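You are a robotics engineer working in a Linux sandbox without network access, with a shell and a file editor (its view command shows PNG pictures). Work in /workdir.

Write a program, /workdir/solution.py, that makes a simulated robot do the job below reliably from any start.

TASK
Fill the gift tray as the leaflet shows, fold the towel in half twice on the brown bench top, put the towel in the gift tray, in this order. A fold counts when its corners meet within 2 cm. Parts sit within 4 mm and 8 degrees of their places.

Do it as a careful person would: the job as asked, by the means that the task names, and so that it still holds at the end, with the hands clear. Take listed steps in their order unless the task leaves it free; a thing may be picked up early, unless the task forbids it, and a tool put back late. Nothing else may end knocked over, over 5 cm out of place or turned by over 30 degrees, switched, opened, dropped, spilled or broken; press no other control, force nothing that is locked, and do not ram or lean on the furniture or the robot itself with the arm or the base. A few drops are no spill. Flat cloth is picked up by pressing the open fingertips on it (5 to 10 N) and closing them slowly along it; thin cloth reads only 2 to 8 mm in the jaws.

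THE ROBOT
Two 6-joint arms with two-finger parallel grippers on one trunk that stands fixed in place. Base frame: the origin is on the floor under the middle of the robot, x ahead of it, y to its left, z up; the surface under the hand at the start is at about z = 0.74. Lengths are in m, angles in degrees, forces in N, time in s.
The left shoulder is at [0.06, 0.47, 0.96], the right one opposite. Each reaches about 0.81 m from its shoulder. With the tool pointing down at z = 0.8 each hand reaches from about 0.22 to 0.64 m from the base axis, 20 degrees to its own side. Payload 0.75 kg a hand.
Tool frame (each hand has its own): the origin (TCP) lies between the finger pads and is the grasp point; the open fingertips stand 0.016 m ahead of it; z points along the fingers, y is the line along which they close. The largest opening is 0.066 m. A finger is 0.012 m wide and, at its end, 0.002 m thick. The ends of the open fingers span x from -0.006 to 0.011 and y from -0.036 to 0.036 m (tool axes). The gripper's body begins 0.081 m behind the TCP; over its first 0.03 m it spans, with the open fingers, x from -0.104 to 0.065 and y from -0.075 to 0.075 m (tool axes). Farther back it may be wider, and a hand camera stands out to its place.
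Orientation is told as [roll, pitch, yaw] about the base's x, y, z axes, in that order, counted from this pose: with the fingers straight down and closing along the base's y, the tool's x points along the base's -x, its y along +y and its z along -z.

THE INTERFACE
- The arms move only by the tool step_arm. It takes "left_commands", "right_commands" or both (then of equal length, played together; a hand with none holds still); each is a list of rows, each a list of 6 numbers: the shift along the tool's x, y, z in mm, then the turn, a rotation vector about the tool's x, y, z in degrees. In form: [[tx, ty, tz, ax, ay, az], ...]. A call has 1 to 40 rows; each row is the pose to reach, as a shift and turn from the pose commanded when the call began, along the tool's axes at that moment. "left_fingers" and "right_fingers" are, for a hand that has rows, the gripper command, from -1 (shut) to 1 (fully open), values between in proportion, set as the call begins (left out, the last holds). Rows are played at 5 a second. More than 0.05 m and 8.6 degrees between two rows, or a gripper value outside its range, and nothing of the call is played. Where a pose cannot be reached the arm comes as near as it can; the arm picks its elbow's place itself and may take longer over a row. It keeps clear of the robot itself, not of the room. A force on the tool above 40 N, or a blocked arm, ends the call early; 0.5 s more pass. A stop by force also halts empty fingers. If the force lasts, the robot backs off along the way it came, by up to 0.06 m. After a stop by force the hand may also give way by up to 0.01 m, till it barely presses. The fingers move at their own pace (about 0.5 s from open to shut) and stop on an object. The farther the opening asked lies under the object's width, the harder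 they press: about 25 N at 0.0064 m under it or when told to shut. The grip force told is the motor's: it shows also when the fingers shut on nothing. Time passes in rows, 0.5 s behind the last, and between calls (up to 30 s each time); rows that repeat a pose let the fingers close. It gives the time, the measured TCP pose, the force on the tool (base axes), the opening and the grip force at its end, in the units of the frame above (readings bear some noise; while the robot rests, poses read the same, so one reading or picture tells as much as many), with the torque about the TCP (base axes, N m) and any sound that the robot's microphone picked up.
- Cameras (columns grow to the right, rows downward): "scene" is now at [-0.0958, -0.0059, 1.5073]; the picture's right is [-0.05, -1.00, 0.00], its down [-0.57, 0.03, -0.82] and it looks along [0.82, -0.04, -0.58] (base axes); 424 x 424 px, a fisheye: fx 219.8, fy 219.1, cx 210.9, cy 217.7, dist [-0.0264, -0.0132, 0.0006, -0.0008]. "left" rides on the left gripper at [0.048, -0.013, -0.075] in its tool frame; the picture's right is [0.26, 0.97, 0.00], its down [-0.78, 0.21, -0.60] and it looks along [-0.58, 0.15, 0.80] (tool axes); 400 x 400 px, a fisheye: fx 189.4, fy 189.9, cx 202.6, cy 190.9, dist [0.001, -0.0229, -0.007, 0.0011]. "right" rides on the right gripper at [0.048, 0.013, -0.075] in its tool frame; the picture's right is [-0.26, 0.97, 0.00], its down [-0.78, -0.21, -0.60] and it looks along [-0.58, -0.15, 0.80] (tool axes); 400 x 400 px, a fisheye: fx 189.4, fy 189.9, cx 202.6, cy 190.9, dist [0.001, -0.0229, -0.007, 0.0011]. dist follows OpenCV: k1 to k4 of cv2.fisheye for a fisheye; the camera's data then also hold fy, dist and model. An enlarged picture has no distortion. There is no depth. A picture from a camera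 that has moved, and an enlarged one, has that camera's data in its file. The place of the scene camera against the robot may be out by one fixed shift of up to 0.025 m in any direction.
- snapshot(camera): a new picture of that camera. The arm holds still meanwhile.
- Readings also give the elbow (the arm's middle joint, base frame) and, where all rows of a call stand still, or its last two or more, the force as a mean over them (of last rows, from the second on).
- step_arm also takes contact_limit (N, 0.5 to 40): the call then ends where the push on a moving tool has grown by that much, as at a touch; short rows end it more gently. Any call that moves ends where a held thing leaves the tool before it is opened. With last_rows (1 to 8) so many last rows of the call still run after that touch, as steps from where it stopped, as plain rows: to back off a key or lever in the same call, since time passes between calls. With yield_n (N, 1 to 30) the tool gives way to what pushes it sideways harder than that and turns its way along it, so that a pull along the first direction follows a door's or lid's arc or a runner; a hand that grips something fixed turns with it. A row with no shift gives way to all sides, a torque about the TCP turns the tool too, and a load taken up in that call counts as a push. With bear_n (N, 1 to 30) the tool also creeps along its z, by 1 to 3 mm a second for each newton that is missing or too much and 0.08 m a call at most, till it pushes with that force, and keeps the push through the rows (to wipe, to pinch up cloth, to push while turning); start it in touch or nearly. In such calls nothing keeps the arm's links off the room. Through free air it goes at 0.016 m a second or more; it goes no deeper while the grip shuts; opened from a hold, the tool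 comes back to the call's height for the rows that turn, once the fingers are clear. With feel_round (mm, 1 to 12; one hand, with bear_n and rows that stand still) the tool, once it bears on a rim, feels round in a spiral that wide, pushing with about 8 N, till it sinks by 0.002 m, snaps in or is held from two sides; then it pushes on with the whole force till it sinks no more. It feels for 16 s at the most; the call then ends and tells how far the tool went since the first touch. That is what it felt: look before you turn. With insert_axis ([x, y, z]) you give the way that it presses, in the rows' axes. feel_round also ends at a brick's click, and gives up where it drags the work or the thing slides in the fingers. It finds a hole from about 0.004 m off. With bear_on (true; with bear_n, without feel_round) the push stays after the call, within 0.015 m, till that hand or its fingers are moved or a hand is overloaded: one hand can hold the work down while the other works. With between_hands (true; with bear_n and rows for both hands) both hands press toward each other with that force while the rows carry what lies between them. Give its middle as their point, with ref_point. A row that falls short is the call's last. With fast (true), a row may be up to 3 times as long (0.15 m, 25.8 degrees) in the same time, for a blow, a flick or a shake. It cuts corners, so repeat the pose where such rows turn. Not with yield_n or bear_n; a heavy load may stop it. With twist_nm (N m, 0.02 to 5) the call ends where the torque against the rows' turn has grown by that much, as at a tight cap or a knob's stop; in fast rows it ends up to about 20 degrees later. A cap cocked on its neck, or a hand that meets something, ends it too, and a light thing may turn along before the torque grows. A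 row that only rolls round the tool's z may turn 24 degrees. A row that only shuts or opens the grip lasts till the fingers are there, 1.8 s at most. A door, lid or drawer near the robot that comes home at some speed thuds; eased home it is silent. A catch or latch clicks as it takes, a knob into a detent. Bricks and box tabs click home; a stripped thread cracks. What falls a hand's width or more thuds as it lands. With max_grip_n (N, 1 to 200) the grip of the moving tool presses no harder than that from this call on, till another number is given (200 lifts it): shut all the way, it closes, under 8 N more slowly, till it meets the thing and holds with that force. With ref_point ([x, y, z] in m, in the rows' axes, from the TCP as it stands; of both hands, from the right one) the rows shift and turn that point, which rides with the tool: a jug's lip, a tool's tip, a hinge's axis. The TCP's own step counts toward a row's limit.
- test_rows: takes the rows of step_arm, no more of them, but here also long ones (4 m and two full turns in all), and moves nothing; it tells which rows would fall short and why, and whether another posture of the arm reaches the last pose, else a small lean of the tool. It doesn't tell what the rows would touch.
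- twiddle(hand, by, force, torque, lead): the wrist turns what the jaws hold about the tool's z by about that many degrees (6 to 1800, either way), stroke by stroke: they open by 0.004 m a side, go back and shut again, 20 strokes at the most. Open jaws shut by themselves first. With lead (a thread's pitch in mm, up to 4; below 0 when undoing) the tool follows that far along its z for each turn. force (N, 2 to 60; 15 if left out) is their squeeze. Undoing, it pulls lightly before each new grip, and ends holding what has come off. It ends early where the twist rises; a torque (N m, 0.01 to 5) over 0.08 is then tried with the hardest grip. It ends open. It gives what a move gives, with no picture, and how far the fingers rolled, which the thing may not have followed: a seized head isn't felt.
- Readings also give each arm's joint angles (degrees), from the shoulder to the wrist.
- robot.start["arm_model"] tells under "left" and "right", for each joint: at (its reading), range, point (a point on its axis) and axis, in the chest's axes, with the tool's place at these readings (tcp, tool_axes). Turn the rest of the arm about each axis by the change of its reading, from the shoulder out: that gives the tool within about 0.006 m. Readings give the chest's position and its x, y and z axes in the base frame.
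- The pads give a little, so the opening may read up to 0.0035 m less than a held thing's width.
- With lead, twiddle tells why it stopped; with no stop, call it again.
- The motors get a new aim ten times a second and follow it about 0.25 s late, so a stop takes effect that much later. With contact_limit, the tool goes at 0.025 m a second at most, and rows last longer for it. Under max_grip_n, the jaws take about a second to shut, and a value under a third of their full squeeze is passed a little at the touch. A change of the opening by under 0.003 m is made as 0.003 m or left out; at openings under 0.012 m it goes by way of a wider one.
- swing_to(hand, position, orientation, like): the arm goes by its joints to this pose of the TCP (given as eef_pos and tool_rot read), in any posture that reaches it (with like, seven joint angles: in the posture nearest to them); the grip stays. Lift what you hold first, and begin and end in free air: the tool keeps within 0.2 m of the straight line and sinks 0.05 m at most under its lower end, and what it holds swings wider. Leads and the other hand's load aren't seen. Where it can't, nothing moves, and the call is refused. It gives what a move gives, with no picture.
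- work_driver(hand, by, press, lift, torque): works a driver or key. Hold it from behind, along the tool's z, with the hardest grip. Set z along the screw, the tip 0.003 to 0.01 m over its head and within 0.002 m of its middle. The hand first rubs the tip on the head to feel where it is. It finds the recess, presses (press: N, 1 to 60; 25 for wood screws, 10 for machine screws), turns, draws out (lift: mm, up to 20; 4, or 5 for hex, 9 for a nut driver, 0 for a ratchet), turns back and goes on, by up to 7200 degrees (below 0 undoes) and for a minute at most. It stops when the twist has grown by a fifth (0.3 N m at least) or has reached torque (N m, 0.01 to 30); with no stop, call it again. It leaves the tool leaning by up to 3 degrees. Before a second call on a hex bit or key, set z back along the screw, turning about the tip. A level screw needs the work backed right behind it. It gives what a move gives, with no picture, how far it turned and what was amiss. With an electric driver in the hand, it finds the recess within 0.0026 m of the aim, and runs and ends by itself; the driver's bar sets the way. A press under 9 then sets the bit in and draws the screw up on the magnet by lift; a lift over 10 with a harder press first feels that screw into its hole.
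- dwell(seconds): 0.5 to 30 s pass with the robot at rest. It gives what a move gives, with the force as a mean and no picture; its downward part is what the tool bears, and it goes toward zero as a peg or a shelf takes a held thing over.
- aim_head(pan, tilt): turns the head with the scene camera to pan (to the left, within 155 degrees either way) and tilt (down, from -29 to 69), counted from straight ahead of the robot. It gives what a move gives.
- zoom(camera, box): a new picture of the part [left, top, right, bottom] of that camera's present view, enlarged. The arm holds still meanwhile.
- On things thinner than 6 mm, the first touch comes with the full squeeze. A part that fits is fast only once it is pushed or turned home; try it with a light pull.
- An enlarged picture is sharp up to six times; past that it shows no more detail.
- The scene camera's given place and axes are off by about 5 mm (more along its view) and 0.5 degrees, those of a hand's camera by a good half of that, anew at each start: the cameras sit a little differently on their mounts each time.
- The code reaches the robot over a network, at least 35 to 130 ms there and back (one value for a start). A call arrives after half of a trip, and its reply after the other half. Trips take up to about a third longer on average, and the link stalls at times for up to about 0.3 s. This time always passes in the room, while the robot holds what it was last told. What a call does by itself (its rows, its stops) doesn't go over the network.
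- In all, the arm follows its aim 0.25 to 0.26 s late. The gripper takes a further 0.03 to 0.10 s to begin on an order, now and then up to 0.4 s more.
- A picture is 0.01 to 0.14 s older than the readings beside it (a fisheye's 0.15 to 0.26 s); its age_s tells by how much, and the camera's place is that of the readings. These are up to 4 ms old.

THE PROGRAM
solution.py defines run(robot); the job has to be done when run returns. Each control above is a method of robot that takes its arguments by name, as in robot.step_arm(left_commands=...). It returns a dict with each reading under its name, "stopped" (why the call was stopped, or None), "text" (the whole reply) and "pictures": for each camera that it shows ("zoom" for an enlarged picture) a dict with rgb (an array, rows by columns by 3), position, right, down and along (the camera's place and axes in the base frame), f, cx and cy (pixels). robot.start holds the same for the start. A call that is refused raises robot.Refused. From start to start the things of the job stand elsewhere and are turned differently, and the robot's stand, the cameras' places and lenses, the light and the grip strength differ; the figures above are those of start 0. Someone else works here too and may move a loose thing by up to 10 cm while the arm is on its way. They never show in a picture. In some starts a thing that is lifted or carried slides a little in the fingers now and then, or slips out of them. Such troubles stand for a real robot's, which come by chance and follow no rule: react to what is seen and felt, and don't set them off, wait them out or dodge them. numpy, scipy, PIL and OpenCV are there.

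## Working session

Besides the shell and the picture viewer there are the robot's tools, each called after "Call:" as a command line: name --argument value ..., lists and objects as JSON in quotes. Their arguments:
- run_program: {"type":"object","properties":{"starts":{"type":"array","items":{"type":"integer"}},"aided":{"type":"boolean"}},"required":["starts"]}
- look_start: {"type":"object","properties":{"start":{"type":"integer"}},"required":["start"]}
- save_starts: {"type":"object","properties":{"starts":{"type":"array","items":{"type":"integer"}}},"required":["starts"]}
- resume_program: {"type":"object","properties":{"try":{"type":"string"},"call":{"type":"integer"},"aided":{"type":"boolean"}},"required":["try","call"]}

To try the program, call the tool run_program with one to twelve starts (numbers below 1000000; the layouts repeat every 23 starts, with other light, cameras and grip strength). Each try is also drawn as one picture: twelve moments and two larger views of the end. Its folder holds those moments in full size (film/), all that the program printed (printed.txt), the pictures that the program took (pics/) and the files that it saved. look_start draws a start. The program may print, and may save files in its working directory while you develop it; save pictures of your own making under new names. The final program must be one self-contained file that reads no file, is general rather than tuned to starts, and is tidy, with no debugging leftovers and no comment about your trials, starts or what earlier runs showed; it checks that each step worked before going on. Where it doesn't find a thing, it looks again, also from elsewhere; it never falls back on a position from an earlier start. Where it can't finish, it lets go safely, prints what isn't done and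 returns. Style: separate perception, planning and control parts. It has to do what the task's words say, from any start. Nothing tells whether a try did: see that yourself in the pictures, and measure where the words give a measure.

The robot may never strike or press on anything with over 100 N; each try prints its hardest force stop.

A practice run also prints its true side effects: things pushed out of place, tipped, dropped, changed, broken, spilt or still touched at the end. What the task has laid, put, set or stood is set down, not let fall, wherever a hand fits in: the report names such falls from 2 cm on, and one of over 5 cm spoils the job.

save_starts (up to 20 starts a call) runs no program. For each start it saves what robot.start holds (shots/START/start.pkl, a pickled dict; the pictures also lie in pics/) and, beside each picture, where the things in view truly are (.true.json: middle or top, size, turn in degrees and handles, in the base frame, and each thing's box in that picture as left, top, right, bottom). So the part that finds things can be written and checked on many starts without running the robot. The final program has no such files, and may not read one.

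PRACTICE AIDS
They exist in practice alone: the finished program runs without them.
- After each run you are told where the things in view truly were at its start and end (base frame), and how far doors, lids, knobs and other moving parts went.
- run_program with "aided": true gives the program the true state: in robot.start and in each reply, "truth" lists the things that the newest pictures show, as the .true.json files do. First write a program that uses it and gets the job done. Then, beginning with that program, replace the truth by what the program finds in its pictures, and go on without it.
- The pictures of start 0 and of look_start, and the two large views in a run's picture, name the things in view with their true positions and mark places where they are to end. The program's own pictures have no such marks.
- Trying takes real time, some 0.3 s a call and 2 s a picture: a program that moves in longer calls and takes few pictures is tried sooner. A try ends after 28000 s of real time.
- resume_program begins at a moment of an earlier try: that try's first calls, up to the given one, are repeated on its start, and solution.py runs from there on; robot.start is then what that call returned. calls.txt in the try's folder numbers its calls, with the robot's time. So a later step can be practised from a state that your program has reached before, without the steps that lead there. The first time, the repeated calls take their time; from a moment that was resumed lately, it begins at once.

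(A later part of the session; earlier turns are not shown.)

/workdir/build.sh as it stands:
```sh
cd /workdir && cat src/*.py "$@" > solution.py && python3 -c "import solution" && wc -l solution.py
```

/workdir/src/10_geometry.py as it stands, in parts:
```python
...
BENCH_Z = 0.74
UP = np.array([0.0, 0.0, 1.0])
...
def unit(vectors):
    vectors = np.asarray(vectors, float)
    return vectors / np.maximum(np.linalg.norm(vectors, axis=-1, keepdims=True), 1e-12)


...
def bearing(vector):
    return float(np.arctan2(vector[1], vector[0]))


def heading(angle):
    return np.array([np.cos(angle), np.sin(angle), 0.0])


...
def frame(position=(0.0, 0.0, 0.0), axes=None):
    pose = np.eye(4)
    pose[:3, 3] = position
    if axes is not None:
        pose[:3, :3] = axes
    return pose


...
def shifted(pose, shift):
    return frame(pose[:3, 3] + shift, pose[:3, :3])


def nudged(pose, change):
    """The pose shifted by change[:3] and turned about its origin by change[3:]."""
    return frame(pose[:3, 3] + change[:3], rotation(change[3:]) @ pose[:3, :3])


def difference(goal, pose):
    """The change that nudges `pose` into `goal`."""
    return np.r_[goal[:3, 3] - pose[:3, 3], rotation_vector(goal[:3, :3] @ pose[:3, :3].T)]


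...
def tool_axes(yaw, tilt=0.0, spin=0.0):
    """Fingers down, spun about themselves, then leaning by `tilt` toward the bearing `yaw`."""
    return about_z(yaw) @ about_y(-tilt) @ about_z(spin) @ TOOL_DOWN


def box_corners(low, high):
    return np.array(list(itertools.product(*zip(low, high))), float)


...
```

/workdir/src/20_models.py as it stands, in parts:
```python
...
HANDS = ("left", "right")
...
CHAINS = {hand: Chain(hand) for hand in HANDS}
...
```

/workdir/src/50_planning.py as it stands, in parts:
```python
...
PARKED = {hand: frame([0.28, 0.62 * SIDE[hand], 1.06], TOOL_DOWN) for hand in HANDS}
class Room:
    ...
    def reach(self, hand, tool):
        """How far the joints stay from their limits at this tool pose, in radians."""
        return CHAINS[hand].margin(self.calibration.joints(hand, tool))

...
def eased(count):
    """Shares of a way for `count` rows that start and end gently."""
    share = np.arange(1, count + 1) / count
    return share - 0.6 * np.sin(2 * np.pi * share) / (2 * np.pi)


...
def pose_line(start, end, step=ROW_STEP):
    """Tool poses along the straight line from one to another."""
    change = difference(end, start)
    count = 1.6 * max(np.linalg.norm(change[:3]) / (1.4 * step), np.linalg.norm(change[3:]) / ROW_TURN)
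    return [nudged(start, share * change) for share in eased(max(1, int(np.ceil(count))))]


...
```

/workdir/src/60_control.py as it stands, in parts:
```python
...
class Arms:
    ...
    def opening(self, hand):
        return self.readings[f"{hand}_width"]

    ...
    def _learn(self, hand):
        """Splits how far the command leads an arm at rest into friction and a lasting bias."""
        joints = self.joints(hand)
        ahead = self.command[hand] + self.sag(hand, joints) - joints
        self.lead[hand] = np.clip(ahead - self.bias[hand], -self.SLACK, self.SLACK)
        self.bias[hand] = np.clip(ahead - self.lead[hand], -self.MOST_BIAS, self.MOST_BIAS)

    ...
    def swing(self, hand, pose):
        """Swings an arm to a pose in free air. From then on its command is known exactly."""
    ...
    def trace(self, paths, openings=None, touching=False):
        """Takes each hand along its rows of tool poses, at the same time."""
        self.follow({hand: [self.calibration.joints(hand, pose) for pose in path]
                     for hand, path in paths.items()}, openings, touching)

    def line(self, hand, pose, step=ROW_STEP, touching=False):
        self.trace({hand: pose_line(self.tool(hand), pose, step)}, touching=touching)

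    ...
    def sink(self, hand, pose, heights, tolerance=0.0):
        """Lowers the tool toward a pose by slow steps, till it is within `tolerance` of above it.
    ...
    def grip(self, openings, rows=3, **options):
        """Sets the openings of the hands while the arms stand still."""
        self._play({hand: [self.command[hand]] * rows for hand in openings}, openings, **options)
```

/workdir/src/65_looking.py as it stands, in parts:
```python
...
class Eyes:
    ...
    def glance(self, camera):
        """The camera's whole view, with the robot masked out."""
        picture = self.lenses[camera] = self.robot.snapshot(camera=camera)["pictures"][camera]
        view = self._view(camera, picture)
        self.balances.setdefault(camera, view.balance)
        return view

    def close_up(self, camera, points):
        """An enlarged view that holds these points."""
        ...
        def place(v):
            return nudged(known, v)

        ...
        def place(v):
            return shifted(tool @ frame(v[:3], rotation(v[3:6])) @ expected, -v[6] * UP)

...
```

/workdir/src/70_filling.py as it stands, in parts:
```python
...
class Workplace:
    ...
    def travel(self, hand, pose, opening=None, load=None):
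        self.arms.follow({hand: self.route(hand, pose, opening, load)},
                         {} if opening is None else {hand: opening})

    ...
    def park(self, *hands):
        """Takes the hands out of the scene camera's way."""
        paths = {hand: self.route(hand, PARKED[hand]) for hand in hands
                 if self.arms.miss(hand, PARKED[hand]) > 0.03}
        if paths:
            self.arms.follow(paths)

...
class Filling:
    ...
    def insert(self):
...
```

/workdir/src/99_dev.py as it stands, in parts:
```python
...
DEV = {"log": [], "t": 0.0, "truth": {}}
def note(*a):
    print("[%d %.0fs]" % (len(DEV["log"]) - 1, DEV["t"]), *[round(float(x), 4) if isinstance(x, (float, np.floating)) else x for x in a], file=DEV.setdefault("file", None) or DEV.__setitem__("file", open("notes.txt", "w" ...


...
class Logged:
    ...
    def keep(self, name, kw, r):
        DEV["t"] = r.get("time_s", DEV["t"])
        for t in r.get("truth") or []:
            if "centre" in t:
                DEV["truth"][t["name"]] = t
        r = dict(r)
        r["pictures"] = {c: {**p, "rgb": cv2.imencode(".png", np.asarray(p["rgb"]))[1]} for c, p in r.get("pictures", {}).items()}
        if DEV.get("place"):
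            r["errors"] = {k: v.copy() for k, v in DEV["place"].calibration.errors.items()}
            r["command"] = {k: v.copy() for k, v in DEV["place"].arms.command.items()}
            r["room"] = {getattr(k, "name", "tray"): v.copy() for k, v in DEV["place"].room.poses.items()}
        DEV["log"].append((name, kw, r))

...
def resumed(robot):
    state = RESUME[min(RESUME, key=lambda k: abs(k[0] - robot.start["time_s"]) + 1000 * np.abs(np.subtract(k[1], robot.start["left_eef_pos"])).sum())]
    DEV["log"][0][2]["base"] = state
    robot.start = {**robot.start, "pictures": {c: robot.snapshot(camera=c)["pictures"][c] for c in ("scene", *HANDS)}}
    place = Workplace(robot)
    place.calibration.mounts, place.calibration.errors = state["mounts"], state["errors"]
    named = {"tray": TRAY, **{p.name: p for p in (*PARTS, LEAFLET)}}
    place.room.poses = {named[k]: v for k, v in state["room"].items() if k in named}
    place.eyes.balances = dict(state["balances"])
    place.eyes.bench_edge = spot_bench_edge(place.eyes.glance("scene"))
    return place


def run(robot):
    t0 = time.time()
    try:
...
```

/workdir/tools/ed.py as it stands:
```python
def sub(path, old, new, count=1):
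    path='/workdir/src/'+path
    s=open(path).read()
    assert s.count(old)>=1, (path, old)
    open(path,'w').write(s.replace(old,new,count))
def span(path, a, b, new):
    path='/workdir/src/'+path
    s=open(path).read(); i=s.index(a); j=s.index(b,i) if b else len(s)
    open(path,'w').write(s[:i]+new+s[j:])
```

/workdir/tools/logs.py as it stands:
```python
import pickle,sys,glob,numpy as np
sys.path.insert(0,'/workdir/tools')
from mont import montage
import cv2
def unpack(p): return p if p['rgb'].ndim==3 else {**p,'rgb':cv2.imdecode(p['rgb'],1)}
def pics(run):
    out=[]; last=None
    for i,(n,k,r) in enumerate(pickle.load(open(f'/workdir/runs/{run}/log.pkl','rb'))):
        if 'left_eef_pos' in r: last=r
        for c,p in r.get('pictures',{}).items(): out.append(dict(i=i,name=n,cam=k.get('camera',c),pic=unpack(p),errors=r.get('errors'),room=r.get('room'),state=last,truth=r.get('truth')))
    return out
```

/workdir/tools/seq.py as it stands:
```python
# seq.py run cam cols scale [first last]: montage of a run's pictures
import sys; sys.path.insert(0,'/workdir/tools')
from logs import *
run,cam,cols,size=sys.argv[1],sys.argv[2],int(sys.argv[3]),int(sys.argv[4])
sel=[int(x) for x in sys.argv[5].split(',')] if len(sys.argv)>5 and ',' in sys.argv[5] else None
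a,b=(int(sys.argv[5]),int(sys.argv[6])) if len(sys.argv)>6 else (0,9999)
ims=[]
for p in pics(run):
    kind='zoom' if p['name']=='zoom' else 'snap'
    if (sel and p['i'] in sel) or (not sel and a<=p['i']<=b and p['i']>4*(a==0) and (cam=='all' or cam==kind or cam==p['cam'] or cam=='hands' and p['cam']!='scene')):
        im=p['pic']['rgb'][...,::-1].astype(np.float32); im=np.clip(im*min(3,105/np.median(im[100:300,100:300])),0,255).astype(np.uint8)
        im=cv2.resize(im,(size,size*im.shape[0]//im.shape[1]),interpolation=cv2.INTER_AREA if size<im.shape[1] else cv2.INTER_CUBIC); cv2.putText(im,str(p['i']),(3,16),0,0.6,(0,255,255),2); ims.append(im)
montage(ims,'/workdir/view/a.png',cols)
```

Call:
run_program --starts '[0,3,7,10,17,19,2,4]' --aided true

```text
start 0: the program ran to its end; ended at 256 s after 131 calls; force stops 0; side effects: none; picture: runs/015_start0/film.png
truly, at the start (base frame, m): gift tray middle [0.55, -0.398, 0.76], turned 172.0 degrees; hair mask jar middle [0.303, -0.225, 0.765], turned 142.0 degrees; shampoo bar box middle [0.496, 0.064, 0.775], turned -3.0 degrees; hair oil bottle middle [0.472, -0.166, 0.785], turned 153.0 degrees; hair tie box middle [0.487, -0.057, 0.78], turned -56.0 degrees; hair mist bottle middle [0.552, -0.065, 0.789], turned -114.0 degrees; conditioner bottle middle [0.604, 0.025, 0.799], turned -84.0 degrees; towel middle [0.405, 0.247, 0.758], its own corners [[0.282, 0.316, 0.754], [0.403, 0.266, 0.743], [0.572, 0.179, 0.743], [0.341, 0.088, 0.743]], 37% lying open; brown bench top top [0.605, 0.02, 0.74], turned -90.0 degrees; gift tray top [0.517, -0.393, 0.744], turned 172.0 degrees
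truly, at the end (base frame, m): gift tray middle [0.55, -0.398, 0.76], turned 172.0 degrees; hair mask jar middle [0.303, -0.225, 0.765], turned 142.0 degrees; shampoo bar box middle [0.496, 0.064, 0.775], turned -3.0 degrees; hair oil bottle middle [0.472, -0.166, 0.785], turned 153.0 degrees; hair tie box middle [0.487, -0.057, 0.78], turned -56.0 degrees; hair mist bottle middle [0.552, -0.065, 0.789], turned -114.0 degrees; conditioner bottle middle [0.604, 0.025, 0.799], turned -84.0 degrees; towel middle [0.392, 0.221, 0.755], its own corners [[0.28, 0.315, 0.743], [0.403, 0.266, 0.743], [0.516, 0.078, 0.743], [0.285, 0.027, 0.747]], 49% lying open; brown bench top top [0.605, 0.02, 0.74], turned -90.0 degrees; gift tray top [0.517, -0.393, 0.744], turned 172.0 degrees; sun fluid box middle [0.535, -0.82, 0.789], turned -75.0 degrees; wide lock lid middle [0.45, -0.895, 0.757], turned -99.0 degrees

start 3: the program ran to its end; ended at 253 s after 131 calls; force stops 0; side effects: none; picture: runs/015_start3/film.png
truly, at the start (base frame, m): gift tray middle [0.514, -0.3, 0.76], turned 5.0 degrees; hair mask jar middle [0.325, -0.06, 0.765], turned 24.0 degrees; shampoo bar box middle [0.459, 0.03, 0.775], turned 87.0 degrees; hair oil bottle middle [0.49, -0.068, 0.785], turned 140.0 degrees; hair tie box middle [0.415, -0.057, 0.78], turned -67.0 degrees; hair mist bottle middle [0.596, -0.05, 0.789], turned -71.0 degrees; conditioner bottle middle [0.604, 0.024, 0.799], turned 5.0 degrees; towel middle [0.453, 0.331, 0.757], its own corners [[0.343, 0.429, 0.743], [0.461, 0.357, 0.743], [0.618, 0.245, 0.743], [0.375, 0.184, 0.743]], 37% lying open; brown bench top top [0.655, 0.07, 0.74], turned -90.0 degrees; gift tray top [0.547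, -0.298, 0.744], turned 5.0 degrees
truly, at the end (base frame, m): gift tray middle [0.514, -0.3, 0.76], turned 5.0 degrees; hair mask jar middle [0.325, -0.06, 0.765], turned 24.0 degrees; shampoo bar box middle [0.459, 0.03, 0.775], turned 87.0 degrees; hair oil bottle middle [0.49, -0.068, 0.785], turned 140.0 degrees; hair tie box middle [0.415, -0.057, 0.78], turned -67.0 degrees; hair mist bottle middle [0.596, -0.05, 0.789], turned -71.0 degrees; conditioner bottle middle [0.604, 0.024, 0.799], turned 5.0 degrees; towel middle [0.442, 0.289, 0.753], its own corners [[0.343, 0.429, 0.743], [0.461, 0.357, 0.743], [0.574, 0.105, 0.743], [0.341, 0.071, 0.745]], 56% lying open; brown bench top top [0.655, 0.07, 0.74], turned -90.0 degrees; gift tray top [0.547, -0.298, 0.744], turned 5.0 degrees; wide lock lid middle [0.5, -0.845, 0.757], turned -99.0 degrees; sun fluid box middle [0.585, -0.77, 0.789], turned -75.0 degrees

start 7: the program ran to its end; ended at 278 s after 132 calls; force stops 0; side effects: none; picture: runs/015_start7/film.png
truly, at the start (base frame, m): gift tray middle [0.491, -0.361, 0.76], turned 92.0 degrees; hair mask jar middle [0.285, -0.173, 0.765], turned 172.0 degrees; shampoo bar box middle [0.525, -0.011, 0.775], turned -5.0 degrees; hair oil bottle middle [0.431, 0.008, 0.785], turned -104.0 degrees; hair tie box middle [0.51, -0.147, 0.78], turned -41.0 degrees; hair mist bottle middle [0.614, -0.089, 0.789], turned -109.0 degrees; conditioner bottle middle [0.623, -0.163, 0.799], turned 27.0 degrees; towel middle [0.433, 0.261, 0.757], its own corners [[0.295, 0.322, 0.743], [0.431, 0.282, 0.743], [0.604, 0.21, 0.743], [0.375, 0.106, 0.743]], 36% lying open; brown bench top top [0.605, 0.02, 0.74], turned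 -90.0 degrees; gift tray top [0.49, -0.328, 0.744], turned 92.0 degrees
truly, at the end (base frame, m): gift tray middle [0.491, -0.361, 0.76], turned 92.0 degrees; hair mask jar middle [0.285, -0.173, 0.765], turned 172.0 degrees; shampoo bar box middle [0.525, -0.011, 0.775], turned -5.0 degrees; hair oil bottle middle [0.431, 0.008, 0.785], turned -104.0 degrees; hair tie box middle [0.51, -0.147, 0.78], turned -41.0 degrees; hair mist bottle middle [0.614, -0.089, 0.789], turned -109.0 degrees; conditioner bottle middle [0.623, -0.163, 0.799], turned 27.0 degrees; towel middle [0.426, 0.223, 0.754], its own corners [[0.291, 0.321, 0.743], [0.431, 0.282, 0.743], [0.583, 0.081, 0.743], [0.33, 0.05, 0.745]], 50% lying open; brown bench top top [0.605, 0.02, 0.74], turned -90.0 degrees; gift tray top [0.49, -0.328, 0.744], turned 92.0 degrees; sun fluid box middle [0.535, -0.82, 0.789], turned -75.0 degrees; wide lock lid middle [0.45, -0.895, 0.757], turned -99.0 degrees

start 10: the program ran to its end; ended at 251 s after 130 calls; force stops 0; side effects: none; picture: runs/015_start10/film.png
truly, at the start (base frame, m): gift tray middle [0.477, -0.346, 0.76], turned -5.0 degrees; hair mask jar middle [0.304, -0.05, 0.765], turned -170.0 degrees; shampoo bar box middle [0.471, 0.057, 0.775], turned 73.0 degrees; hair oil bottle middle [0.421, -0.09, 0.785], turned -14.0 degrees; hair tie box middle [0.526, -0.119, 0.78], turned -69.0 degrees; hair mist bottle middle [0.498, -0.022, 0.789], turned -75.0 degrees; conditioner bottle middle [0.603, -0.1, 0.799], turned 2.0 degrees; towel middle [0.377, 0.276, 0.758], its own corners [[0.275, 0.381, 0.743], [0.384, 0.295, 0.743], [0.523, 0.168, 0.743], [0.274, 0.146, 0.743]], 37% lying open; brown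 bench top top [0.605, 0.02, 0.74], turned -90.0 degrees; gift tray top [0.51, -0.348, 0.744], turned -5.0 degrees
truly, at the end (base frame, m): gift tray middle [0.477, -0.346, 0.76], turned -5.0 degrees; hair mask jar middle [0.304, -0.05, 0.765], turned -170.0 degrees; shampoo bar box middle [0.471, 0.057, 0.775], turned 73.0 degrees; hair oil bottle middle [0.421, -0.09, 0.785], turned -14.0 degrees; hair tie box middle [0.526, -0.119, 0.78], turned -69.0 degrees; hair mist bottle middle [0.498, -0.022, 0.789], turned -75.0 degrees; conditioner bottle middle [0.603, -0.1, 0.799], turned 2.0 degrees; towel middle [0.359, 0.254, 0.755], its own corners [[0.275, 0.381, 0.743], [0.384, 0.295, 0.743], [0.462, 0.079, 0.743], [0.218, 0.104, 0.748]], 49% lying open; brown bench top top [0.605, 0.02, 0.74], turned -90.0 degrees; gift tray top [0.51, -0.348, 0.744], turned -5.0 degrees; sun fluid box middle [0.535, -0.82, 0.789], turned -75.0 degrees; wide lock lid middle [0.45, -0.895, 0.757], turned -99.0 degrees

start 17: the program ran to its end; ended at 237 s after 131 calls; force stops 0; side effects: none; picture: runs/015_start17/film.png
truly, at the start (base frame, m): gift tray middle [0.537, -0.426, 0.76], turned 8.0 degrees; hair mask jar middle [0.331, -0.157, 0.765], turned 19.0 degrees; shampoo bar box middle [0.65, -0.114, 0.775], turned -159.0 degrees; hair oil bottle middle [0.49, -0.214, 0.785], turned 179.0 degrees; hair tie box middle [0.567, -0.045, 0.78], turned 169.0 degrees; hair mist bottle middle [0.571, -0.162, 0.789], turned -83.0 degrees; conditioner bottle middle [0.399, -0.006, 0.799], turned 101.0 degrees; towel middle [0.416, 0.235, 0.758], its own corners [[0.294, 0.315, 0.743], [0.417, 0.257, 0.743], [0.559, 0.156, 0.743], [0.341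, 0.086, 0.743]], 36% lying open; brown bench top top [0.605, -0.03, 0.74], turned -90.0 degrees; gift tray top [0.57, -0.421, 0.744], turned 8.0 degrees
truly, at the end (base frame, m): gift tray middle [0.537, -0.426, 0.76], turned 8.0 degrees; hair mask jar middle [0.331, -0.157, 0.765], turned 19.0 degrees; shampoo bar box middle [0.65, -0.114, 0.775], turned -159.0 degrees; hair oil bottle middle [0.49, -0.214, 0.785], turned 179.0 degrees; hair tie box middle [0.567, -0.045, 0.78], turned 169.0 degrees; hair mist bottle middle [0.571, -0.162, 0.789], turned -83.0 degrees; conditioner bottle middle [0.408, -0.018, 0.799], turned 100.0 degrees; towel middle [0.409, 0.214, 0.755], its own corners [[0.294, 0.315, 0.743], [0.417, 0.257, 0.743], [0.539, 0.052, 0.743], [0.353, 0.037, 0.743]], 46% lying open; brown bench top top [0.605, -0.03, 0.74], turned -90.0 degrees; gift tray top [0.57, -0.421, 0.744], turned 8.0 degrees; sun fluid box middle [0.535, -0.87, 0.789], turned -75.0 degrees

start 19: the program ran to its end; ended at 260 s after 130 calls; force stops 0; side effects: none; picture: runs/015_start19/film.png
truly, at the start (base frame, m): gift tray middle [0.466, -0.284, 0.76], turned -93.0 degrees; hair mask jar middle [0.323, -0.001, 0.765], turned 148.0 degrees; shampoo bar box middle [0.468, -0.093, 0.775], turned -84.0 degrees; hair oil bottle middle [0.63, 0.061, 0.785], turned -84.0 degrees; hair tie box middle [0.425, 0.056, 0.78], turned -134.0 degrees; hair mist bottle middle [0.565, 0.025, 0.789], turned -89.0 degrees; conditioner bottle middle [0.511, 0.001, 0.799], turned 85.0 degrees; towel middle [0.506, 0.348, 0.759], its own corners [[0.417, 0.432, 0.775], [0.508, 0.365, 0.743], [0.669, 0.255, 0.743], [0.422, 0.202, 0.743]], 35%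 lying open; brown bench top top [0.655, 0.07, 0.74], turned -90.0 degrees; gift tray top [0.464, -0.317, 0.744], turned -93.0 degrees
truly, at the end (base frame, m): gift tray middle [0.466, -0.284, 0.76], turned -93.0 degrees; hair mask jar middle [0.323, -0.001, 0.765], turned 148.0 degrees; shampoo bar box middle [0.468, -0.093, 0.775], turned -84.0 degrees; hair oil bottle middle [0.63, 0.061, 0.785], turned -84.0 degrees; hair tie box middle [0.425, 0.056, 0.78], turned -134.0 degrees; hair mist bottle middle [0.565, 0.025, 0.789], turned -89.0 degrees; conditioner bottle middle [0.511, 0.001, 0.799], turned 85.0 degrees; towel middle [0.489, 0.329, 0.757], its own corners [[0.417, 0.436, 0.773], [0.508, 0.365, 0.743], [0.575, 0.145, 0.743], [0.341, 0.202, 0.743]], 43% lying open; gift tray top [0.464, -0.317, 0.744], turned -93.0 degrees; wide lock lid middle [0.5, -0.845, 0.757], turned -99.0 degrees; sun fluid box middle [0.585, -0.77, 0.789], turned -75.0 degrees

start 2: the program ran to its end; ended at 267 s after 126 calls; force stops 0; side effects: none; picture: runs/015_start2/film.png
truly, at the start (base frame, m): gift tray middle [0.449, -0.286, 0.76], turned 91.0 degrees; hair mask jar middle [0.4, -0.053, 0.765], turned 105.0 degrees; shampoo bar box middle [0.33, -0.08, 0.775], turned -94.0 degrees; hair oil bottle middle [0.508, -0.047, 0.785], turned -54.0 degrees; hair tie box middle [0.509, 0.024, 0.78], turned 73.0 degrees; hair mist bottle middle [0.579, -0.033, 0.789], turned -60.0 degrees; conditioner bottle middle [0.283, 0.023, 0.799], turned -172.0 degrees; towel middle [0.404, 0.303, 0.757], its own corners [[0.321, 0.422, 0.743], [0.415, 0.323, 0.743], [0.549, 0.191, 0.743], [0.3, 0.17, 0.743]], 36% lying open; brown bench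 top top [0.605, 0.02, 0.74], turned -90.0 degrees; gift tray top [0.449, -0.253, 0.744], turned 91.0 degrees
truly, at the end (base frame, m): gift tray middle [0.449, -0.286, 0.76], turned 91.0 degrees; hair mask jar middle [0.4, -0.053, 0.765], turned 105.0 degrees; shampoo bar box middle [0.33, -0.08, 0.775], turned -94.0 degrees; hair oil bottle middle [0.508, -0.047, 0.785], turned -54.0 degrees; hair tie box middle [0.509, 0.024, 0.78], turned 73.0 degrees; hair mist bottle middle [0.579, -0.033, 0.789], turned -60.0 degrees; conditioner bottle middle [0.284, 0.016, 0.799], turned -171.0 degrees; towel middle [0.389, 0.276, 0.754], its own corners [[0.321, 0.422, 0.743], [0.415, 0.324, 0.743], [0.487, 0.085, 0.743], [0.247, 0.111, 0.746]], 51% lying open; brown bench top top [0.605, 0.02, 0.74], turned -90.0 degrees; gift tray top [0.449, -0.253, 0.744], turned 91.0 degrees; sun fluid box middle [0.535, -0.82, 0.789], turned -75.0 degrees; wide lock lid middle [0.45, -0.895, 0.757], turned -99.0 degrees

start 4: the program ran to its end; ended at 258 s after 130 calls; force stops 0; side effects: none; picture: runs/015_start4/film.png
truly, at the start (base frame, m): gift tray middle [0.478, -0.363, 0.76], turned -142.0 degrees; hair mask jar middle [0.312, -0.037, 0.765], turned 173.0 degrees; shampoo bar box middle [0.582, -0.044, 0.775], turned -75.0 degrees; hair oil bottle middle [0.498, 0.0, 0.785], turned -76.0 degrees; hair tie box middle [0.437, 0.035, 0.78], turned 178.0 degrees; hair mist bottle middle [0.56, -0.122, 0.789], turned -100.0 degrees; conditioner bottle middle [0.487, -0.079, 0.799], turned -165.0 degrees; towel middle [0.41, 0.303, 0.757], its own corners [[0.314, 0.411, 0.743], [0.417, 0.326, 0.743], [0.562, 0.206, 0.743], [0.317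, 0.168, 0.743]], 37% lying open; brown bench top top [0.605, 0.02, 0.74], turned -90.0 degrees; gift tray top [0.452, -0.384, 0.744], turned -142.0 degrees
truly, at the end (base frame, m): gift tray middle [0.478, -0.363, 0.76], turned -142.0 degrees; hair mask jar middle [0.312, -0.037, 0.765], turned 173.0 degrees; shampoo bar box middle [0.582, -0.044, 0.775], turned -75.0 degrees; hair oil bottle middle [0.498, 0.0, 0.785], turned -76.0 degrees; hair tie box middle [0.437, 0.035, 0.78], turned 178.0 degrees; hair mist bottle middle [0.56, -0.122, 0.789], turned -100.0 degrees; conditioner bottle middle [0.487, -0.079, 0.799], turned -165.0 degrees; towel middle [0.394, 0.279, 0.755], its own corners [[0.314, 0.411, 0.743], [0.417, 0.326, 0.743], [0.488, 0.092, 0.743], [0.259, 0.114, 0.748]], 50% lying open; brown bench top top [0.605, 0.02, 0.74], turned -90.0 degrees; gift tray top [0.452, -0.384, 0.744], turned -142.0 degrees; sun fluid box middle [0.535, -0.82, 0.789], turned -75.0 degrees; wide lock lid middle [0.45, -0.895, 0.757], turned -99.0 degrees
```

```bash
cd /workdir; grep -h real runs/015_start*/notes.txt | cut -c1-30 | paste -s; cat runs/015_start*/notes.txt | grep -A1 -E "RESULT \(" | grep -v '^--' | sed 's/^\[[0-9]* [0-9]*s\] *//' | paste - - | sed 's/RESULT//g' | sort
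```

```text
[131 255s] real 589.0821 cpu 5	[130 251s] real 508.7811 cpu 4	[131 236s] real 410.8745 cpu 5	[130 260s] real 555.7727 cpu 4	[126 267s] real 547.4881 cpu 5	[131 253s] real 544.6694 cpu 5	[130 258s] real 533.0601 cpu 4	[132 277s] real 572.7148 cpu 5
 (0, 0, 0.044, 0.0, 6) width 0.0047 0.0047 corner [11.6  1.3 27. ]	 released [-18.4  -7.9   1. ]
 (0, 0, 0.044, 0.01, 6) width 0.0 0.0 corner [-7.1  0.4  0. ]	 released [-7.1  0.4  0. ]
 (0, 0, 0.054, 0.0, 6) width 0.0076 0.0048 corner [14.  10.5 25. ]	 released [-13.3  -9.7   0. ]
 (0, 0, 0.054, 0.0, 9) width 0.0 0.0 corner [0. 0. 0.]	 released [0. 0. 0.]
 (0, 0, 0.066, 0.0, 6) width 0.0077 0.007 corner [22.4 15.6 35. ]	 released [ 6.3 -0.9  1. ]
 (0, 0, 0.066, 0.0, 9) width 0.0055 0.0051 corner [19.  21.9 18. ]	 released [-9.8 15.9  0. ]
 (0, 0, 0.066, 0.01, 9) width 0.0084 0.0062 corner [23.8 19.3 30. ]	 released [-5.5  5.9  4. ]
 (0, 15, 0.044, 0.01, 6) width 0.0068 0.0065 corner [ 6.9 -2.2 28. ]	 released [-10.1  -8.1   0. ]
 (0, 15, 0.054, 0.01, 9) width 0.0084 0.0049 corner [26.5  9.4 42. ]	 released [-7.3 -5.3  5. ]
 (0, 15, 0.066, 0.0, 6) width 0.0045 0.0044 corner [20.4 14.9 23. ]	 released [-9.2  6.3 -1. ]
 (0, 15, 0.066, 0.0, 6) width 0.0066 0.0062 corner [20.  22.5 37. ]	 released [ 3.  13.8 -1. ]
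 (0, 15, 0.066, 0.0, 6) width 0.0076 0.0068 corner [19.1 17.6 30. ]	 released [-28.9 -14.4  -8. ]
 (0, 15, 0.066, 0.0, 6) width 0.0094 0.0086 corner [23.1 20.8 20. ]	 released [-6.7 -2.8  0. ]
 (0, 15, 0.066, 0.01, 9) width 0.0066 0.0066 corner [18.  12.7 24. ]	 released [ 1.8  2.6 10. ]
 (0, 30, 0.044, 0.0, 9) width 0.0079 0.0036 corner [16.9  6.4 20. ]	 released [-14.7  -5.9   1. ]
 (0, 30, 0.054, 0.0, 6) width 0.0049 0.0046 corner [14.6 16.9 54. ]	 released [-11.3   7.6 -12. ]
 (0, 30, 0.054, 0.01, 6) width 0.007 0.0062 corner [15.4  7.4 29. ]	 released [-3.9 -3.3  0. ]
 (45, 0, 0.044, 0.0, 6) width 0.007 0.0023 corner [ 7.1 -7.1 44. ]	 released [-18.3   1.9 -12. ]
 (45, 0, 0.044, 0.01, 6) width 0.0036 0.0025 corner [ 8.7 13.2 24. ]	 released [-0.6  7.2 -1. ]
 (45, 0, 0.044, 0.01, 9) width 0.0039 0.0034 corner [ 5.7  1.3 47. ]	 released [-5.4 14.2  4. ]
 (45, 0, 0.054, 0.0, 6) width 0.0079 0.0065 corner [-2.  -9.8 39. ]	 released [-8.1 -4.4 11. ]
 (45, 0, 0.054, 0.01, 6) width 0.0045 0.0045 corner [ 2.5 -4.8 53. ]	 released [-10.3  -4.4  -5. ]
 (45, 0, 0.054, 0.01, 6) width 0.0046 0.0046 corner [ 4.7 -6.5 40. ]	 released [-1.1  8.5  0. ]
 (45, 0, 0.054, 0.01, 9) width 0.0075 0.0042 corner [ -1.6 -12.7  29. ]	 released [-9.2 -3.4  1. ]
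 (45, 0, 0.066, 0.0, 6) width 0.0046 0.0043 corner [10.9 -4.2 61. ]	 released [-16.2 -16.6   0. ]
 (45, 0, 0.066, 0.01, 9) width 0.0042 0.0042 corner [ 2.9 13.8 32. ]	 released [-9.6  9.2 -3. ]
 (45, 0, 0.066, 0.01, 9) width 0.0045 0.0045 corner [ 4.  3. 52.]	 released [-8.4  1.3  6. ]
 (45, 0, 0.066, 0.01, 9) width 0.0051 0.0049 corner [ 6.3  9.  56. ]	 released [-9.  18.5 -1. ]
 (45, 0, 0.066, 0.01, 9) width 0.0059 0.0048 corner [ 2.1  6.4 52. ]	 released [-9.2  2.  -1. ]
 (45, 15, 0.044, 0.0, 6) width 0.0058 0.005 corner [-4.3 -5.6 41. ]	 released [-13.5 -11.9  11. ]
 (45, 15, 0.044, 0.0, 9) width 0.003 0.0029 corner [ 3.8 -4.8 39. ]	 released [-12.6  -3.4   3. ]
 (45, 15, 0.044, 0.01, 6) width 0.0 0.0 corner [-8.4 -5.8  1. ]	 released [-9.1 -3.7  2. ]
 (45, 15, 0.044, 0.01, 6) width 0.0 0.0 corner [0. 0. 0.]	 released [0. 0. 0.]
 (45, 15, 0.044, 0.01, 9) width 0.0058 FAILED the held thing left the tool; th	
 (45, 15, 0.054, 0.0, 6) width 0.0041 0.0038 corner [ 3.2 -4.  53. ]	 released [-11.7   5.2   5. ]
 (45, 15, 0.054, 0.01, 6) width 0.0046 0.0046 corner [ 7.3 -5.3 39. ]	 released [ -5.7 -13.7   0. ]
 (45, 15, 0.066, 0.01, 6) width 0.0049 0.0049 corner [23.1 -3.7 67. ]	 released [-14.1  -2.3   2. ]
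 (45, 15, 0.066, 0.01, 6) width 0.0062 0.0046 corner [18.4  0.3 51. ]	 released [  9.1 -46.6 -22. ]
 (45, 15, 0.066, 0.01, 9) width 0.0046 0.0043 corner [26.6 -8.  67. ]	 released [ 0.2  1.4 24. ]
 (45, 15, 0.066, 0.01, 9) width 0.006 0.0046 corner [12.9 -3.7 62. ]	 released [-9.7 21.1  4. ]
 (45, 30, 0.044, 0.0, 9) width 0.0038 0.0038 corner [ 4.3 -6.8 30. ]	 released [-7.6  9.3 -5. ]
 (45, 30, 0.044, 0.01, 6) width 0.0061 0.0059 corner [ 3.5  0.8 31. ]	 released [-8.4 -3.1 -1. ]
 (45, 30, 0.044, 0.01, 9) width 0.0 0.0 corner [0. 0. 0.]	 released [0. 0. 0.]
 (45, 30, 0.054, 0.0, 9) width 0.004 0.004 corner [-5.1 -4.9 43. ]	 released [-11.1   3.6   2. ]
 (45, 30, 0.054, 0.01, 6) width 0.0053 0.0044 corner [ 5.6  6.  16. ]	 released [ 1.1 22.2  0. ]
 (45, 30, 0.066, 0.0, 6) width 0.0065 0.0065 corner [-4.9 -5.  48. ]	 released [-21.8  -6.6   3. ]
 (45, 30, 0.066, 0.01, 6) width 0.0046 0.0046 corner [ 6.4 -0.  60. ]	 released [-16.3  -5.3  -6. ]
 (90, 0, 0.044, 0.0, 6) width 0.008 0.0042 corner [15.4 -4.6 20. ]	 released [-5.6  1.6  0. ]
 (90, 0, 0.054, 0.0, 9) width 0.0055 0.0055 corner [ -4.9 -15.    1. ]	 released [-21.2   1.5   4. ]
 (90, 0, 0.054, 0.01, 6) width 0.0068 0.0065 corner [ 12.8 -13.3  23. ]	 released [-6.6  8.9  2. ]
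 (90, 0, 0.054, 0.01, 9) width 0.0043 0.004 corner [ 14.5 -15.3  22. ]	 released [-12.    0.8   0. ]
 (90, 15, 0.054, 0.0, 9) width 0.0076 0.0041 corner [ 18.8 -12.3  21. ]	 released [-10.7  -4.    2. ]
 (90, 15, 0.054, 0.0, 9) width 0.008 0.0065 corner [ 18.1 -14.3  17. ]	 released [-10.2   9.6  -1. ]
 (90, 15, 0.054, 0.01, 6) width 0.0064 0.006 corner [ 21.2 -18.4  30. ]	 released [-12.7   2.8   3. ]
 (90, 15, 0.054, 0.01, 9) width 0.0061 0.005 corner [ 19.9 -14.3  20. ]	 released [-14.9  14.8   1. ]
 (90, 15, 0.054, 0.01, 9) width 0.0074 0.0048 corner [ 15.4 -15.8  -3. ]	 released [-11.2   9.  -19. ]
 (90, 15, 0.066, 0.0, 6) width 0.0062 0.0042 corner [ 25.1 -15.4  21. ]	 released [-7.8  9.1  0. ]
 (90, 30, 0.044, 0.0, 6) width 0.0043 0.0043 corner [ 13.3 -10.6  25. ]	 released [-18.5   5.    1. ]
 (90, 30, 0.044, 0.0, 6) width 0.0074 0.0039 corner [ 13.9 -17.2  22. ]	 released [-16.5   1.3   0. ]
 (90, 30, 0.054, 0.0, 6) width 0.0072 0.0068 corner [ 23.8 -12.6  18. ]	 released [-12.1  -9.    4. ]
 (90, 30, 0.054, 0.01, 6) width 0.0053 0.0048 corner [ 16.8 -18.5  24. ]	 released [-15.2   4.2   1. ]
 (90, 30, 0.054, 0.01, 9) width 0.0049 0.0046 corner [ 18.3 -17.   17. ]	 released [-17.7  -9.4   1. ]
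 (90, 30, 0.066, 0.0, 6) width 0.0042 0.0042 corner [ 35.3 -20.6  22. ]	 released [  3.2 -20.3   1. ]
 (90, 30, 0.066, 0.0, 9) width 0.0 0.0 corner [0. 0. 0.]	 released [0. 0. 0.]
```

```bash
cd /workdir && python3 - <<'E'
import sys; sys.path.insert(0,'tools')
from ed import *
sub('99_dev.py','''    place.eyes.balances = dict(state["balances"])
''','''    place.eyes.balances = dict(state["balances"])
    if state.get("command"):
        place.arms.command = dict(state["command"])
        for hand in HANDS:
            place.arms._learn(hand)
    DEV["extra"] = state.get("extra") or {}
''')
sub('99_dev.py','''            r["room"] =''','''            r["extra"] = copy.deepcopy(DEV.get("extra"))
            r["room"] =''')
E
cat > exp/tlib.py <<'E'

rad = np.radians
TIP = np.array([0.003, 0.0, 0.017])


def corners():
    return np.array(DEV["truth"]["towel"]["own_corners"])


def look(place, tag="", box=((0.24, -0.15, 0.74), (0.66, 0.55, 0.8))):
    place.eyes.close_up("scene", box_corners(*box))
    t = DEV["truth"]["towel"]
    note("LOOK", tag, (corners() * 1000 - [0, 0, 740]).round().astype(int).tolist(), "top", t.get("top_z"), "open", t.get("lies_open"))


def tip_pose(point, axes):
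    tips = np.array([[0.010, 0, 0.016], [-0.004, 0, 0.018]]) @ axes.T
    mid = tips.mean(0)
    return frame(point - [mid[0], mid[1], tips[:, 2].min()], axes)


def tip(place, hand):
    tool = place.arms.tool(hand)
    return tool[:3, 3] - tip_pose(np.zeros(3), tool[:3, :3])[:3, 3]


def slanted(room, hand, point, ridge, level):
    radial = bearing(point - CHAINS[hand].shoulder)
    best = None
    for lean in rad(np.arange(-45, 46, 5)):
        axes = tool_axes(ridge, lean) if level else tool_axes(radial, lean, ridge - radial)
        pose = tip_pose(point, axes)
        cost = lean ** 2 + 20 * max(0, 0.45 - room.reach(hand, pose)) ** 2
        if best is None or cost < best[0]:
            best = cost, pose
    return best[1]


def pinch(place, hand, point, ridge, opening=0.054, force=7, pose=None):
    arms = place.arms
    if pose is None:
        pose = slanted(place.room, hand, np.array([point[0], point[1], BENCH_Z]), ridge, True)
    place.travel(hand, shifted(pose, 0.07 * UP), opening)
    h = point[2] - BENCH_Z
    arms.sink(hand, pose, (0.04, 0.022 + h, 0.008 + h))
    down = (pose[:3, :3].T @ -UP).tolist()
    arms.grip({hand: opening}, 5, bear_n=force, insert_axis=down)
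    a = 1000 * difference(arms.tool(hand), pose)[:3]
    arms.grip({hand: 0.0}, 7, bear_n=force, insert_axis=down, max_grip_n=40)
    note("pinched", hand, "reach", np.degrees(place.room.reach(hand, pose)), "tilt", np.degrees(np.arccos(-pose[2, 2])), "width", arms.opening(hand), a, 1000 * difference(arms.tool(hand), pose)[:3])
    DEV["extra"][hand] = ridge
    arms.line(hand, shifted(pose, 0.015 * UP), 0.008)


def carry(place, goals, step=0.02, ridges=None, level=False):
    arms = place.arms
    ridges = ridges or DEV["extra"]
    now = {h: arms.tool(h) for h in goals}
    paths = {h: [] for h in goals}
    for i, legs in enumerate(zip(*goals.values())):
        last = i == len(next(iter(goals.values()))) - 1
        ends = {h: p if np.shape(p) == (4, 4) else slanted(place.room, h, np.array(p, float), ridges[h], level and last) for h, p in zip(goals, legs)}
        n = max(len(pose_line(now[h], ends[h], step)) for h in goals)
        for h in goals:
            paths[h] += [nudged(now[h], s * difference(ends[h], now[h])) for s in eased(n)]
        now = ends
    arms.trace(paths)
    note("at", [(round(np.degrees(min(place.room.reach(h, p) for p in paths[h]))), arms.opening(h), (1000 * (arms.tool(h) - now[h])[:3, 3]).round().tolist()) for h in goals])


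def let_go(place, hands, opening=0.03):
    arms = place.arms
    arms.grip({h: opening for h in hands}, 4)
    arms.trace({h: pose_line(arms.tool(h), shifted(arms.tool(h), 0.08 * UP), 0.015) for h in hands})


def P(x, y, h):
    return np.array([x, y, BENCH_Z + h])


def flat(v):
    return unit(v * [1, 1, 0])
E
cat > exp/t2.py <<'E'


def experiment(place):
    arms = place.arms
    for hand in HANDS:
        arms.swing(hand, PARKED[hand])
    look(place, "start")
    c = corners()
    yaw = bearing(c[2] - c[3])
    d = heading(yaw + rad(45))
    pinch(place, "left", c[3] + 0.032 * d, yaw + rad(45))
    carry(place, {"left": [P(0.36, 0.06, 0.02)]})
    let_go(place, ["left"])
    place.park("left")
    look(place, "dragged")
    c = corners()
    yaw = bearing(c[2] - c[3])
    pinch(place, "right", c[3] + 0.032 * heading(yaw + rad(45)), yaw + rad(45))
    d1 = flat(np.array(DEV["truth"]["towel"]["centre"]) - c[0])
    pinch(place, "left", c[0] + 0.028 * d1, bearing(d1))
    DEV["extra"].update(left=rad(-45), right=rad(45))
    yl, yr, xn = 0.43, 0.01, 0.325
    carry(place, {"left": [P(0.35, 0.42, 0.16), P(0.45, yl, 0.29), P(0.56, yl, 0.27)],
                  "right": [P(0.35, 0.04, 0.16), P(0.45, yr, 0.29), P(0.56, yr, 0.27)]})
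    look(place, "up", ((0.24, -0.15, 0.74), (0.66, 0.55, 1.05)))
    carry(place, {"left": [P(0.55, yl, 0.2), P(xn + 0.05, yl, 0.04), P(xn, yl, 0.012)],
                  "right": [P(0.55, yr, 0.2), P(xn + 0.05, yr, 0.04), P(xn, yr, 0.012)]})
    let_go(place, HANDS)
    place.park(*HANDS)
    look(place, "laid")
    c = corners()
    u = flat(c[0] - c[3]); v = np.cross(u, UP)
    pinch(place, "right", c[3] + 0.02 * u + 0.03 * v, bearing(u))
    pinch(place, "left", c[0] - 0.02 * u + 0.03 * v, bearing(-u))
    look(place, "pinched")
    DEV["extra"].update(left=rad(-90), right=rad(90))
    yl, yr = 0.445, -0.005
    carry(place, {"left": [P(0.37, yl, 0.15), P(0.37, yl, 0.27), P(0.32, yl, 0.24)],
                  "right": [P(0.37, yr, 0.15), P(0.37, yr, 0.27), P(0.32, yr, 0.24)]})
    look(place, "up", ((0.24, -0.15, 0.74), (0.66, 0.55, 1.05)))
    carry(place, {"left": [P(0.34, yl, 0.19), P(0.47, yl, 0.08)],
                  "right": [P(0.34, yr, 0.19), P(0.47, yr, 0.08)]})
    look(place, "half laid")
    c = corners()
    u = flat(c[1] - c[2]); v = np.cross(u, UP)
    gl, gr = c[1] + 0.05 * v - 0.025 * u, c[2] + 0.05 * v + 0.025 * u
    gl[2] = gr[2] = BENCH_Z
    carry(place, {"left": [gl + 0.05 * v + 0.06 * UP, gl + 0.015 * v + 0.03 * UP, gl + 0.014 * UP],
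                  "right": [gr + 0.05 * v + 0.06 * UP, gr + 0.015 * v + 0.03 * UP, gr + 0.014 * UP]}, level=True)
    look(place, "folded")
    for hand in HANDS:
        place.eyes.glance(hand)
    let_go(place, HANDS)
    for hand in HANDS:
        place.eyes.glance(hand)
    place.park(*HANDS)
    look(place, "let go")
E
sh build.sh exp/tlib.py exp/t2.py
```

```text
2136 solution.py
```

Call:
resume_program --try "010_start2" --call 188 --aided true

```text
start 2: the program ran to its end; ended at 499 s after 70 calls; force stops 0; side effects: none; picture: runs/016_start2/film.png
truly, at the start (base frame, m): gift tray middle [0.449, -0.286, 0.76], turned 91.0 degrees; hair mask jar middle [0.4, -0.053, 0.765], turned 105.0 degrees; shampoo bar box middle [0.33, -0.08, 0.775], turned -94.0 degrees; hair oil bottle middle [0.508, -0.047, 0.785], turned -54.0 degrees; hair tie box middle [0.509, 0.024, 0.78], turned 73.0 degrees; hair mist bottle middle [0.579, -0.033, 0.789], turned -60.0 degrees; conditioner bottle middle [0.283, 0.023, 0.799], turned -172.0 degrees; towel middle [0.404, 0.303, 0.757], its own corners [[0.321, 0.422, 0.743], [0.415, 0.323, 0.743], [0.549, 0.191, 0.743], [0.3, 0.17, 0.743]], 36% lying open; brown bench top top [0.605, 0.02, 0.74], turned -90.0 degrees; gift tray top [0.449, -0.253, 0.744], turned 91.0 degrees
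truly, at the end (base frame, m): gift tray middle [0.451, -0.285, 0.76], turned 91.0 degrees; hair mask jar middle [0.575, -0.372, 0.769], turned 90.0 degrees; shampoo bar box middle [0.518, -0.372, 0.779], turned -89.0 degrees; hair oil bottle middle [0.47, -0.373, 0.789], turned -100.0 degrees; hair tie box middle [0.423, -0.374, 0.784], turned 91.0 degrees; hair mist bottle middle [0.378, -0.374, 0.793], turned -134.0 degrees; conditioner bottle middle [0.325, -0.375, 0.803], turned 144.0 degrees; towel middle [0.429, 0.29, 0.75], its own corners [[0.463, 0.494, 0.748], [0.386, 0.539, 0.743], [0.359, 0.05, 0.746], [0.378, 0.04, 0.747]], 46% lying open; brown bench top top [0.605, 0.02, 0.74], turned -90.0 degrees; gift tray top [0.451, -0.252, 0.744], turned 91.0 degrees; sun fluid box middle [0.535, -0.82, 0.789], turned -75.0 degrees; wide lock lid middle [0.45, -0.895, 0.757], turned -99.0 degrees
```

```bash
cd /workdir; r=$(ls runs | tail -1); grep -v sink runs/$r/notes.txt | cut -c1-200; python3 tools/seq.py $r all 4 380
```

```text
[7 340s] LOOK start [[321, 422, 3], [415, 323, 3], [549, 191, 3], [300, 170, 3]] top 0.794 open 0.36
[13 357s] pinched left reach 27.5708 tilt 0.0 width 0.004 [ 0.7 -0.4  1.8] [ 1.7 -1.3  2.2]
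[15 361s] at [(26, 0.004, [-2.0, 1.0, -4.0])]
[19 372s] LOOK dragged [[321, 422, 3], [415, 324, 3], [563, 115, 3], [329, 28, 4]] top 0.794 open 0.54
[26 393s] pinched right reach 18.6092 tilt 25.0 width 0.004 [1.  0.7 3.1] [6.1 1.2 2.9]
[33 409s] pinched left reach 26.8363 tilt 10.0 width 0.005 [-2.1  1.4  6.6] [1.2 1.9 5.7]
[35 416s] at [(30, 0.005, [-1.0, -5.0, -1.0]), (21, 0.004, [-5.0, 5.0, -3.0])]
[36 416s] LOOK up [[539, 424, 249], [560, 466, 84], [516, 18, 56], [532, 1, 280]] top 1.025 open 0.2
[37 422s] at [(24, 0.0047, [3.0, -1.0, -1.0]), (24, 0.004, [-3.0, 4.0, -2.0])]
[41 434s] LOOK laid [[329, 432, 3], [514, 493, 11], [538, -1, 3], [295, -2, 6]] top 0.768 open 0.9
[47 454s] pinched right reach 22.4845 tilt 20.0 width 0.0079 [0.6 1.8 5.1] [0.3 3.3 5.9]
[54 472s] pinched left reach 26.0756 tilt 15.0 width 0.0079 [-0.7  1.5  2.2] [-0.6  1.4  3. ]
[56 474s] LOOK pinched [[360, 435, 3], [515, 483, 11], [517, -8, 3], [316, -6, 3]] top 0.775 open 0.86
[57 479s] at [(29, 0.004, [-1.0, -7.0, 1.0]), (25, 0.0047, [-9.0, 7.0, -4.0])]
[58 479s] LOOK up [[310, 458, 171], [320, 481, 75], [332, 25, 51], [303, -16, 226]] top 0.996 open 0.17
[59 482s] at [(37, 0.0043, [1.0, -7.0, -1.0]), (23, 0.0047, [-8.0, 8.0, -2.0])]
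[60 482s] LOOK half laid [[464, 462, 11], [390, 510, 3], [349, 23, 6], [457, -12, 63]] top 0.835 open 0.46
[61 486s] at [(30, 0.004, [3.0, -6.0, -0.0]), (16, 0.0047, [-2.0, 2.0, -0.0])]
[62 486s] LOOK folded [[453, 495, 7], [378, 539, 3], [359, 51, 8], [386, 36, 3]] top 0.772 open 0.46
[70 499s] LOOK let go [[463, 494, 8], [386, 539, 3], [359, 50, 6], [378, 40, 7]] top 0.773 open 0.46
[70 499s] real 570.1383 cpu 1.4135
```

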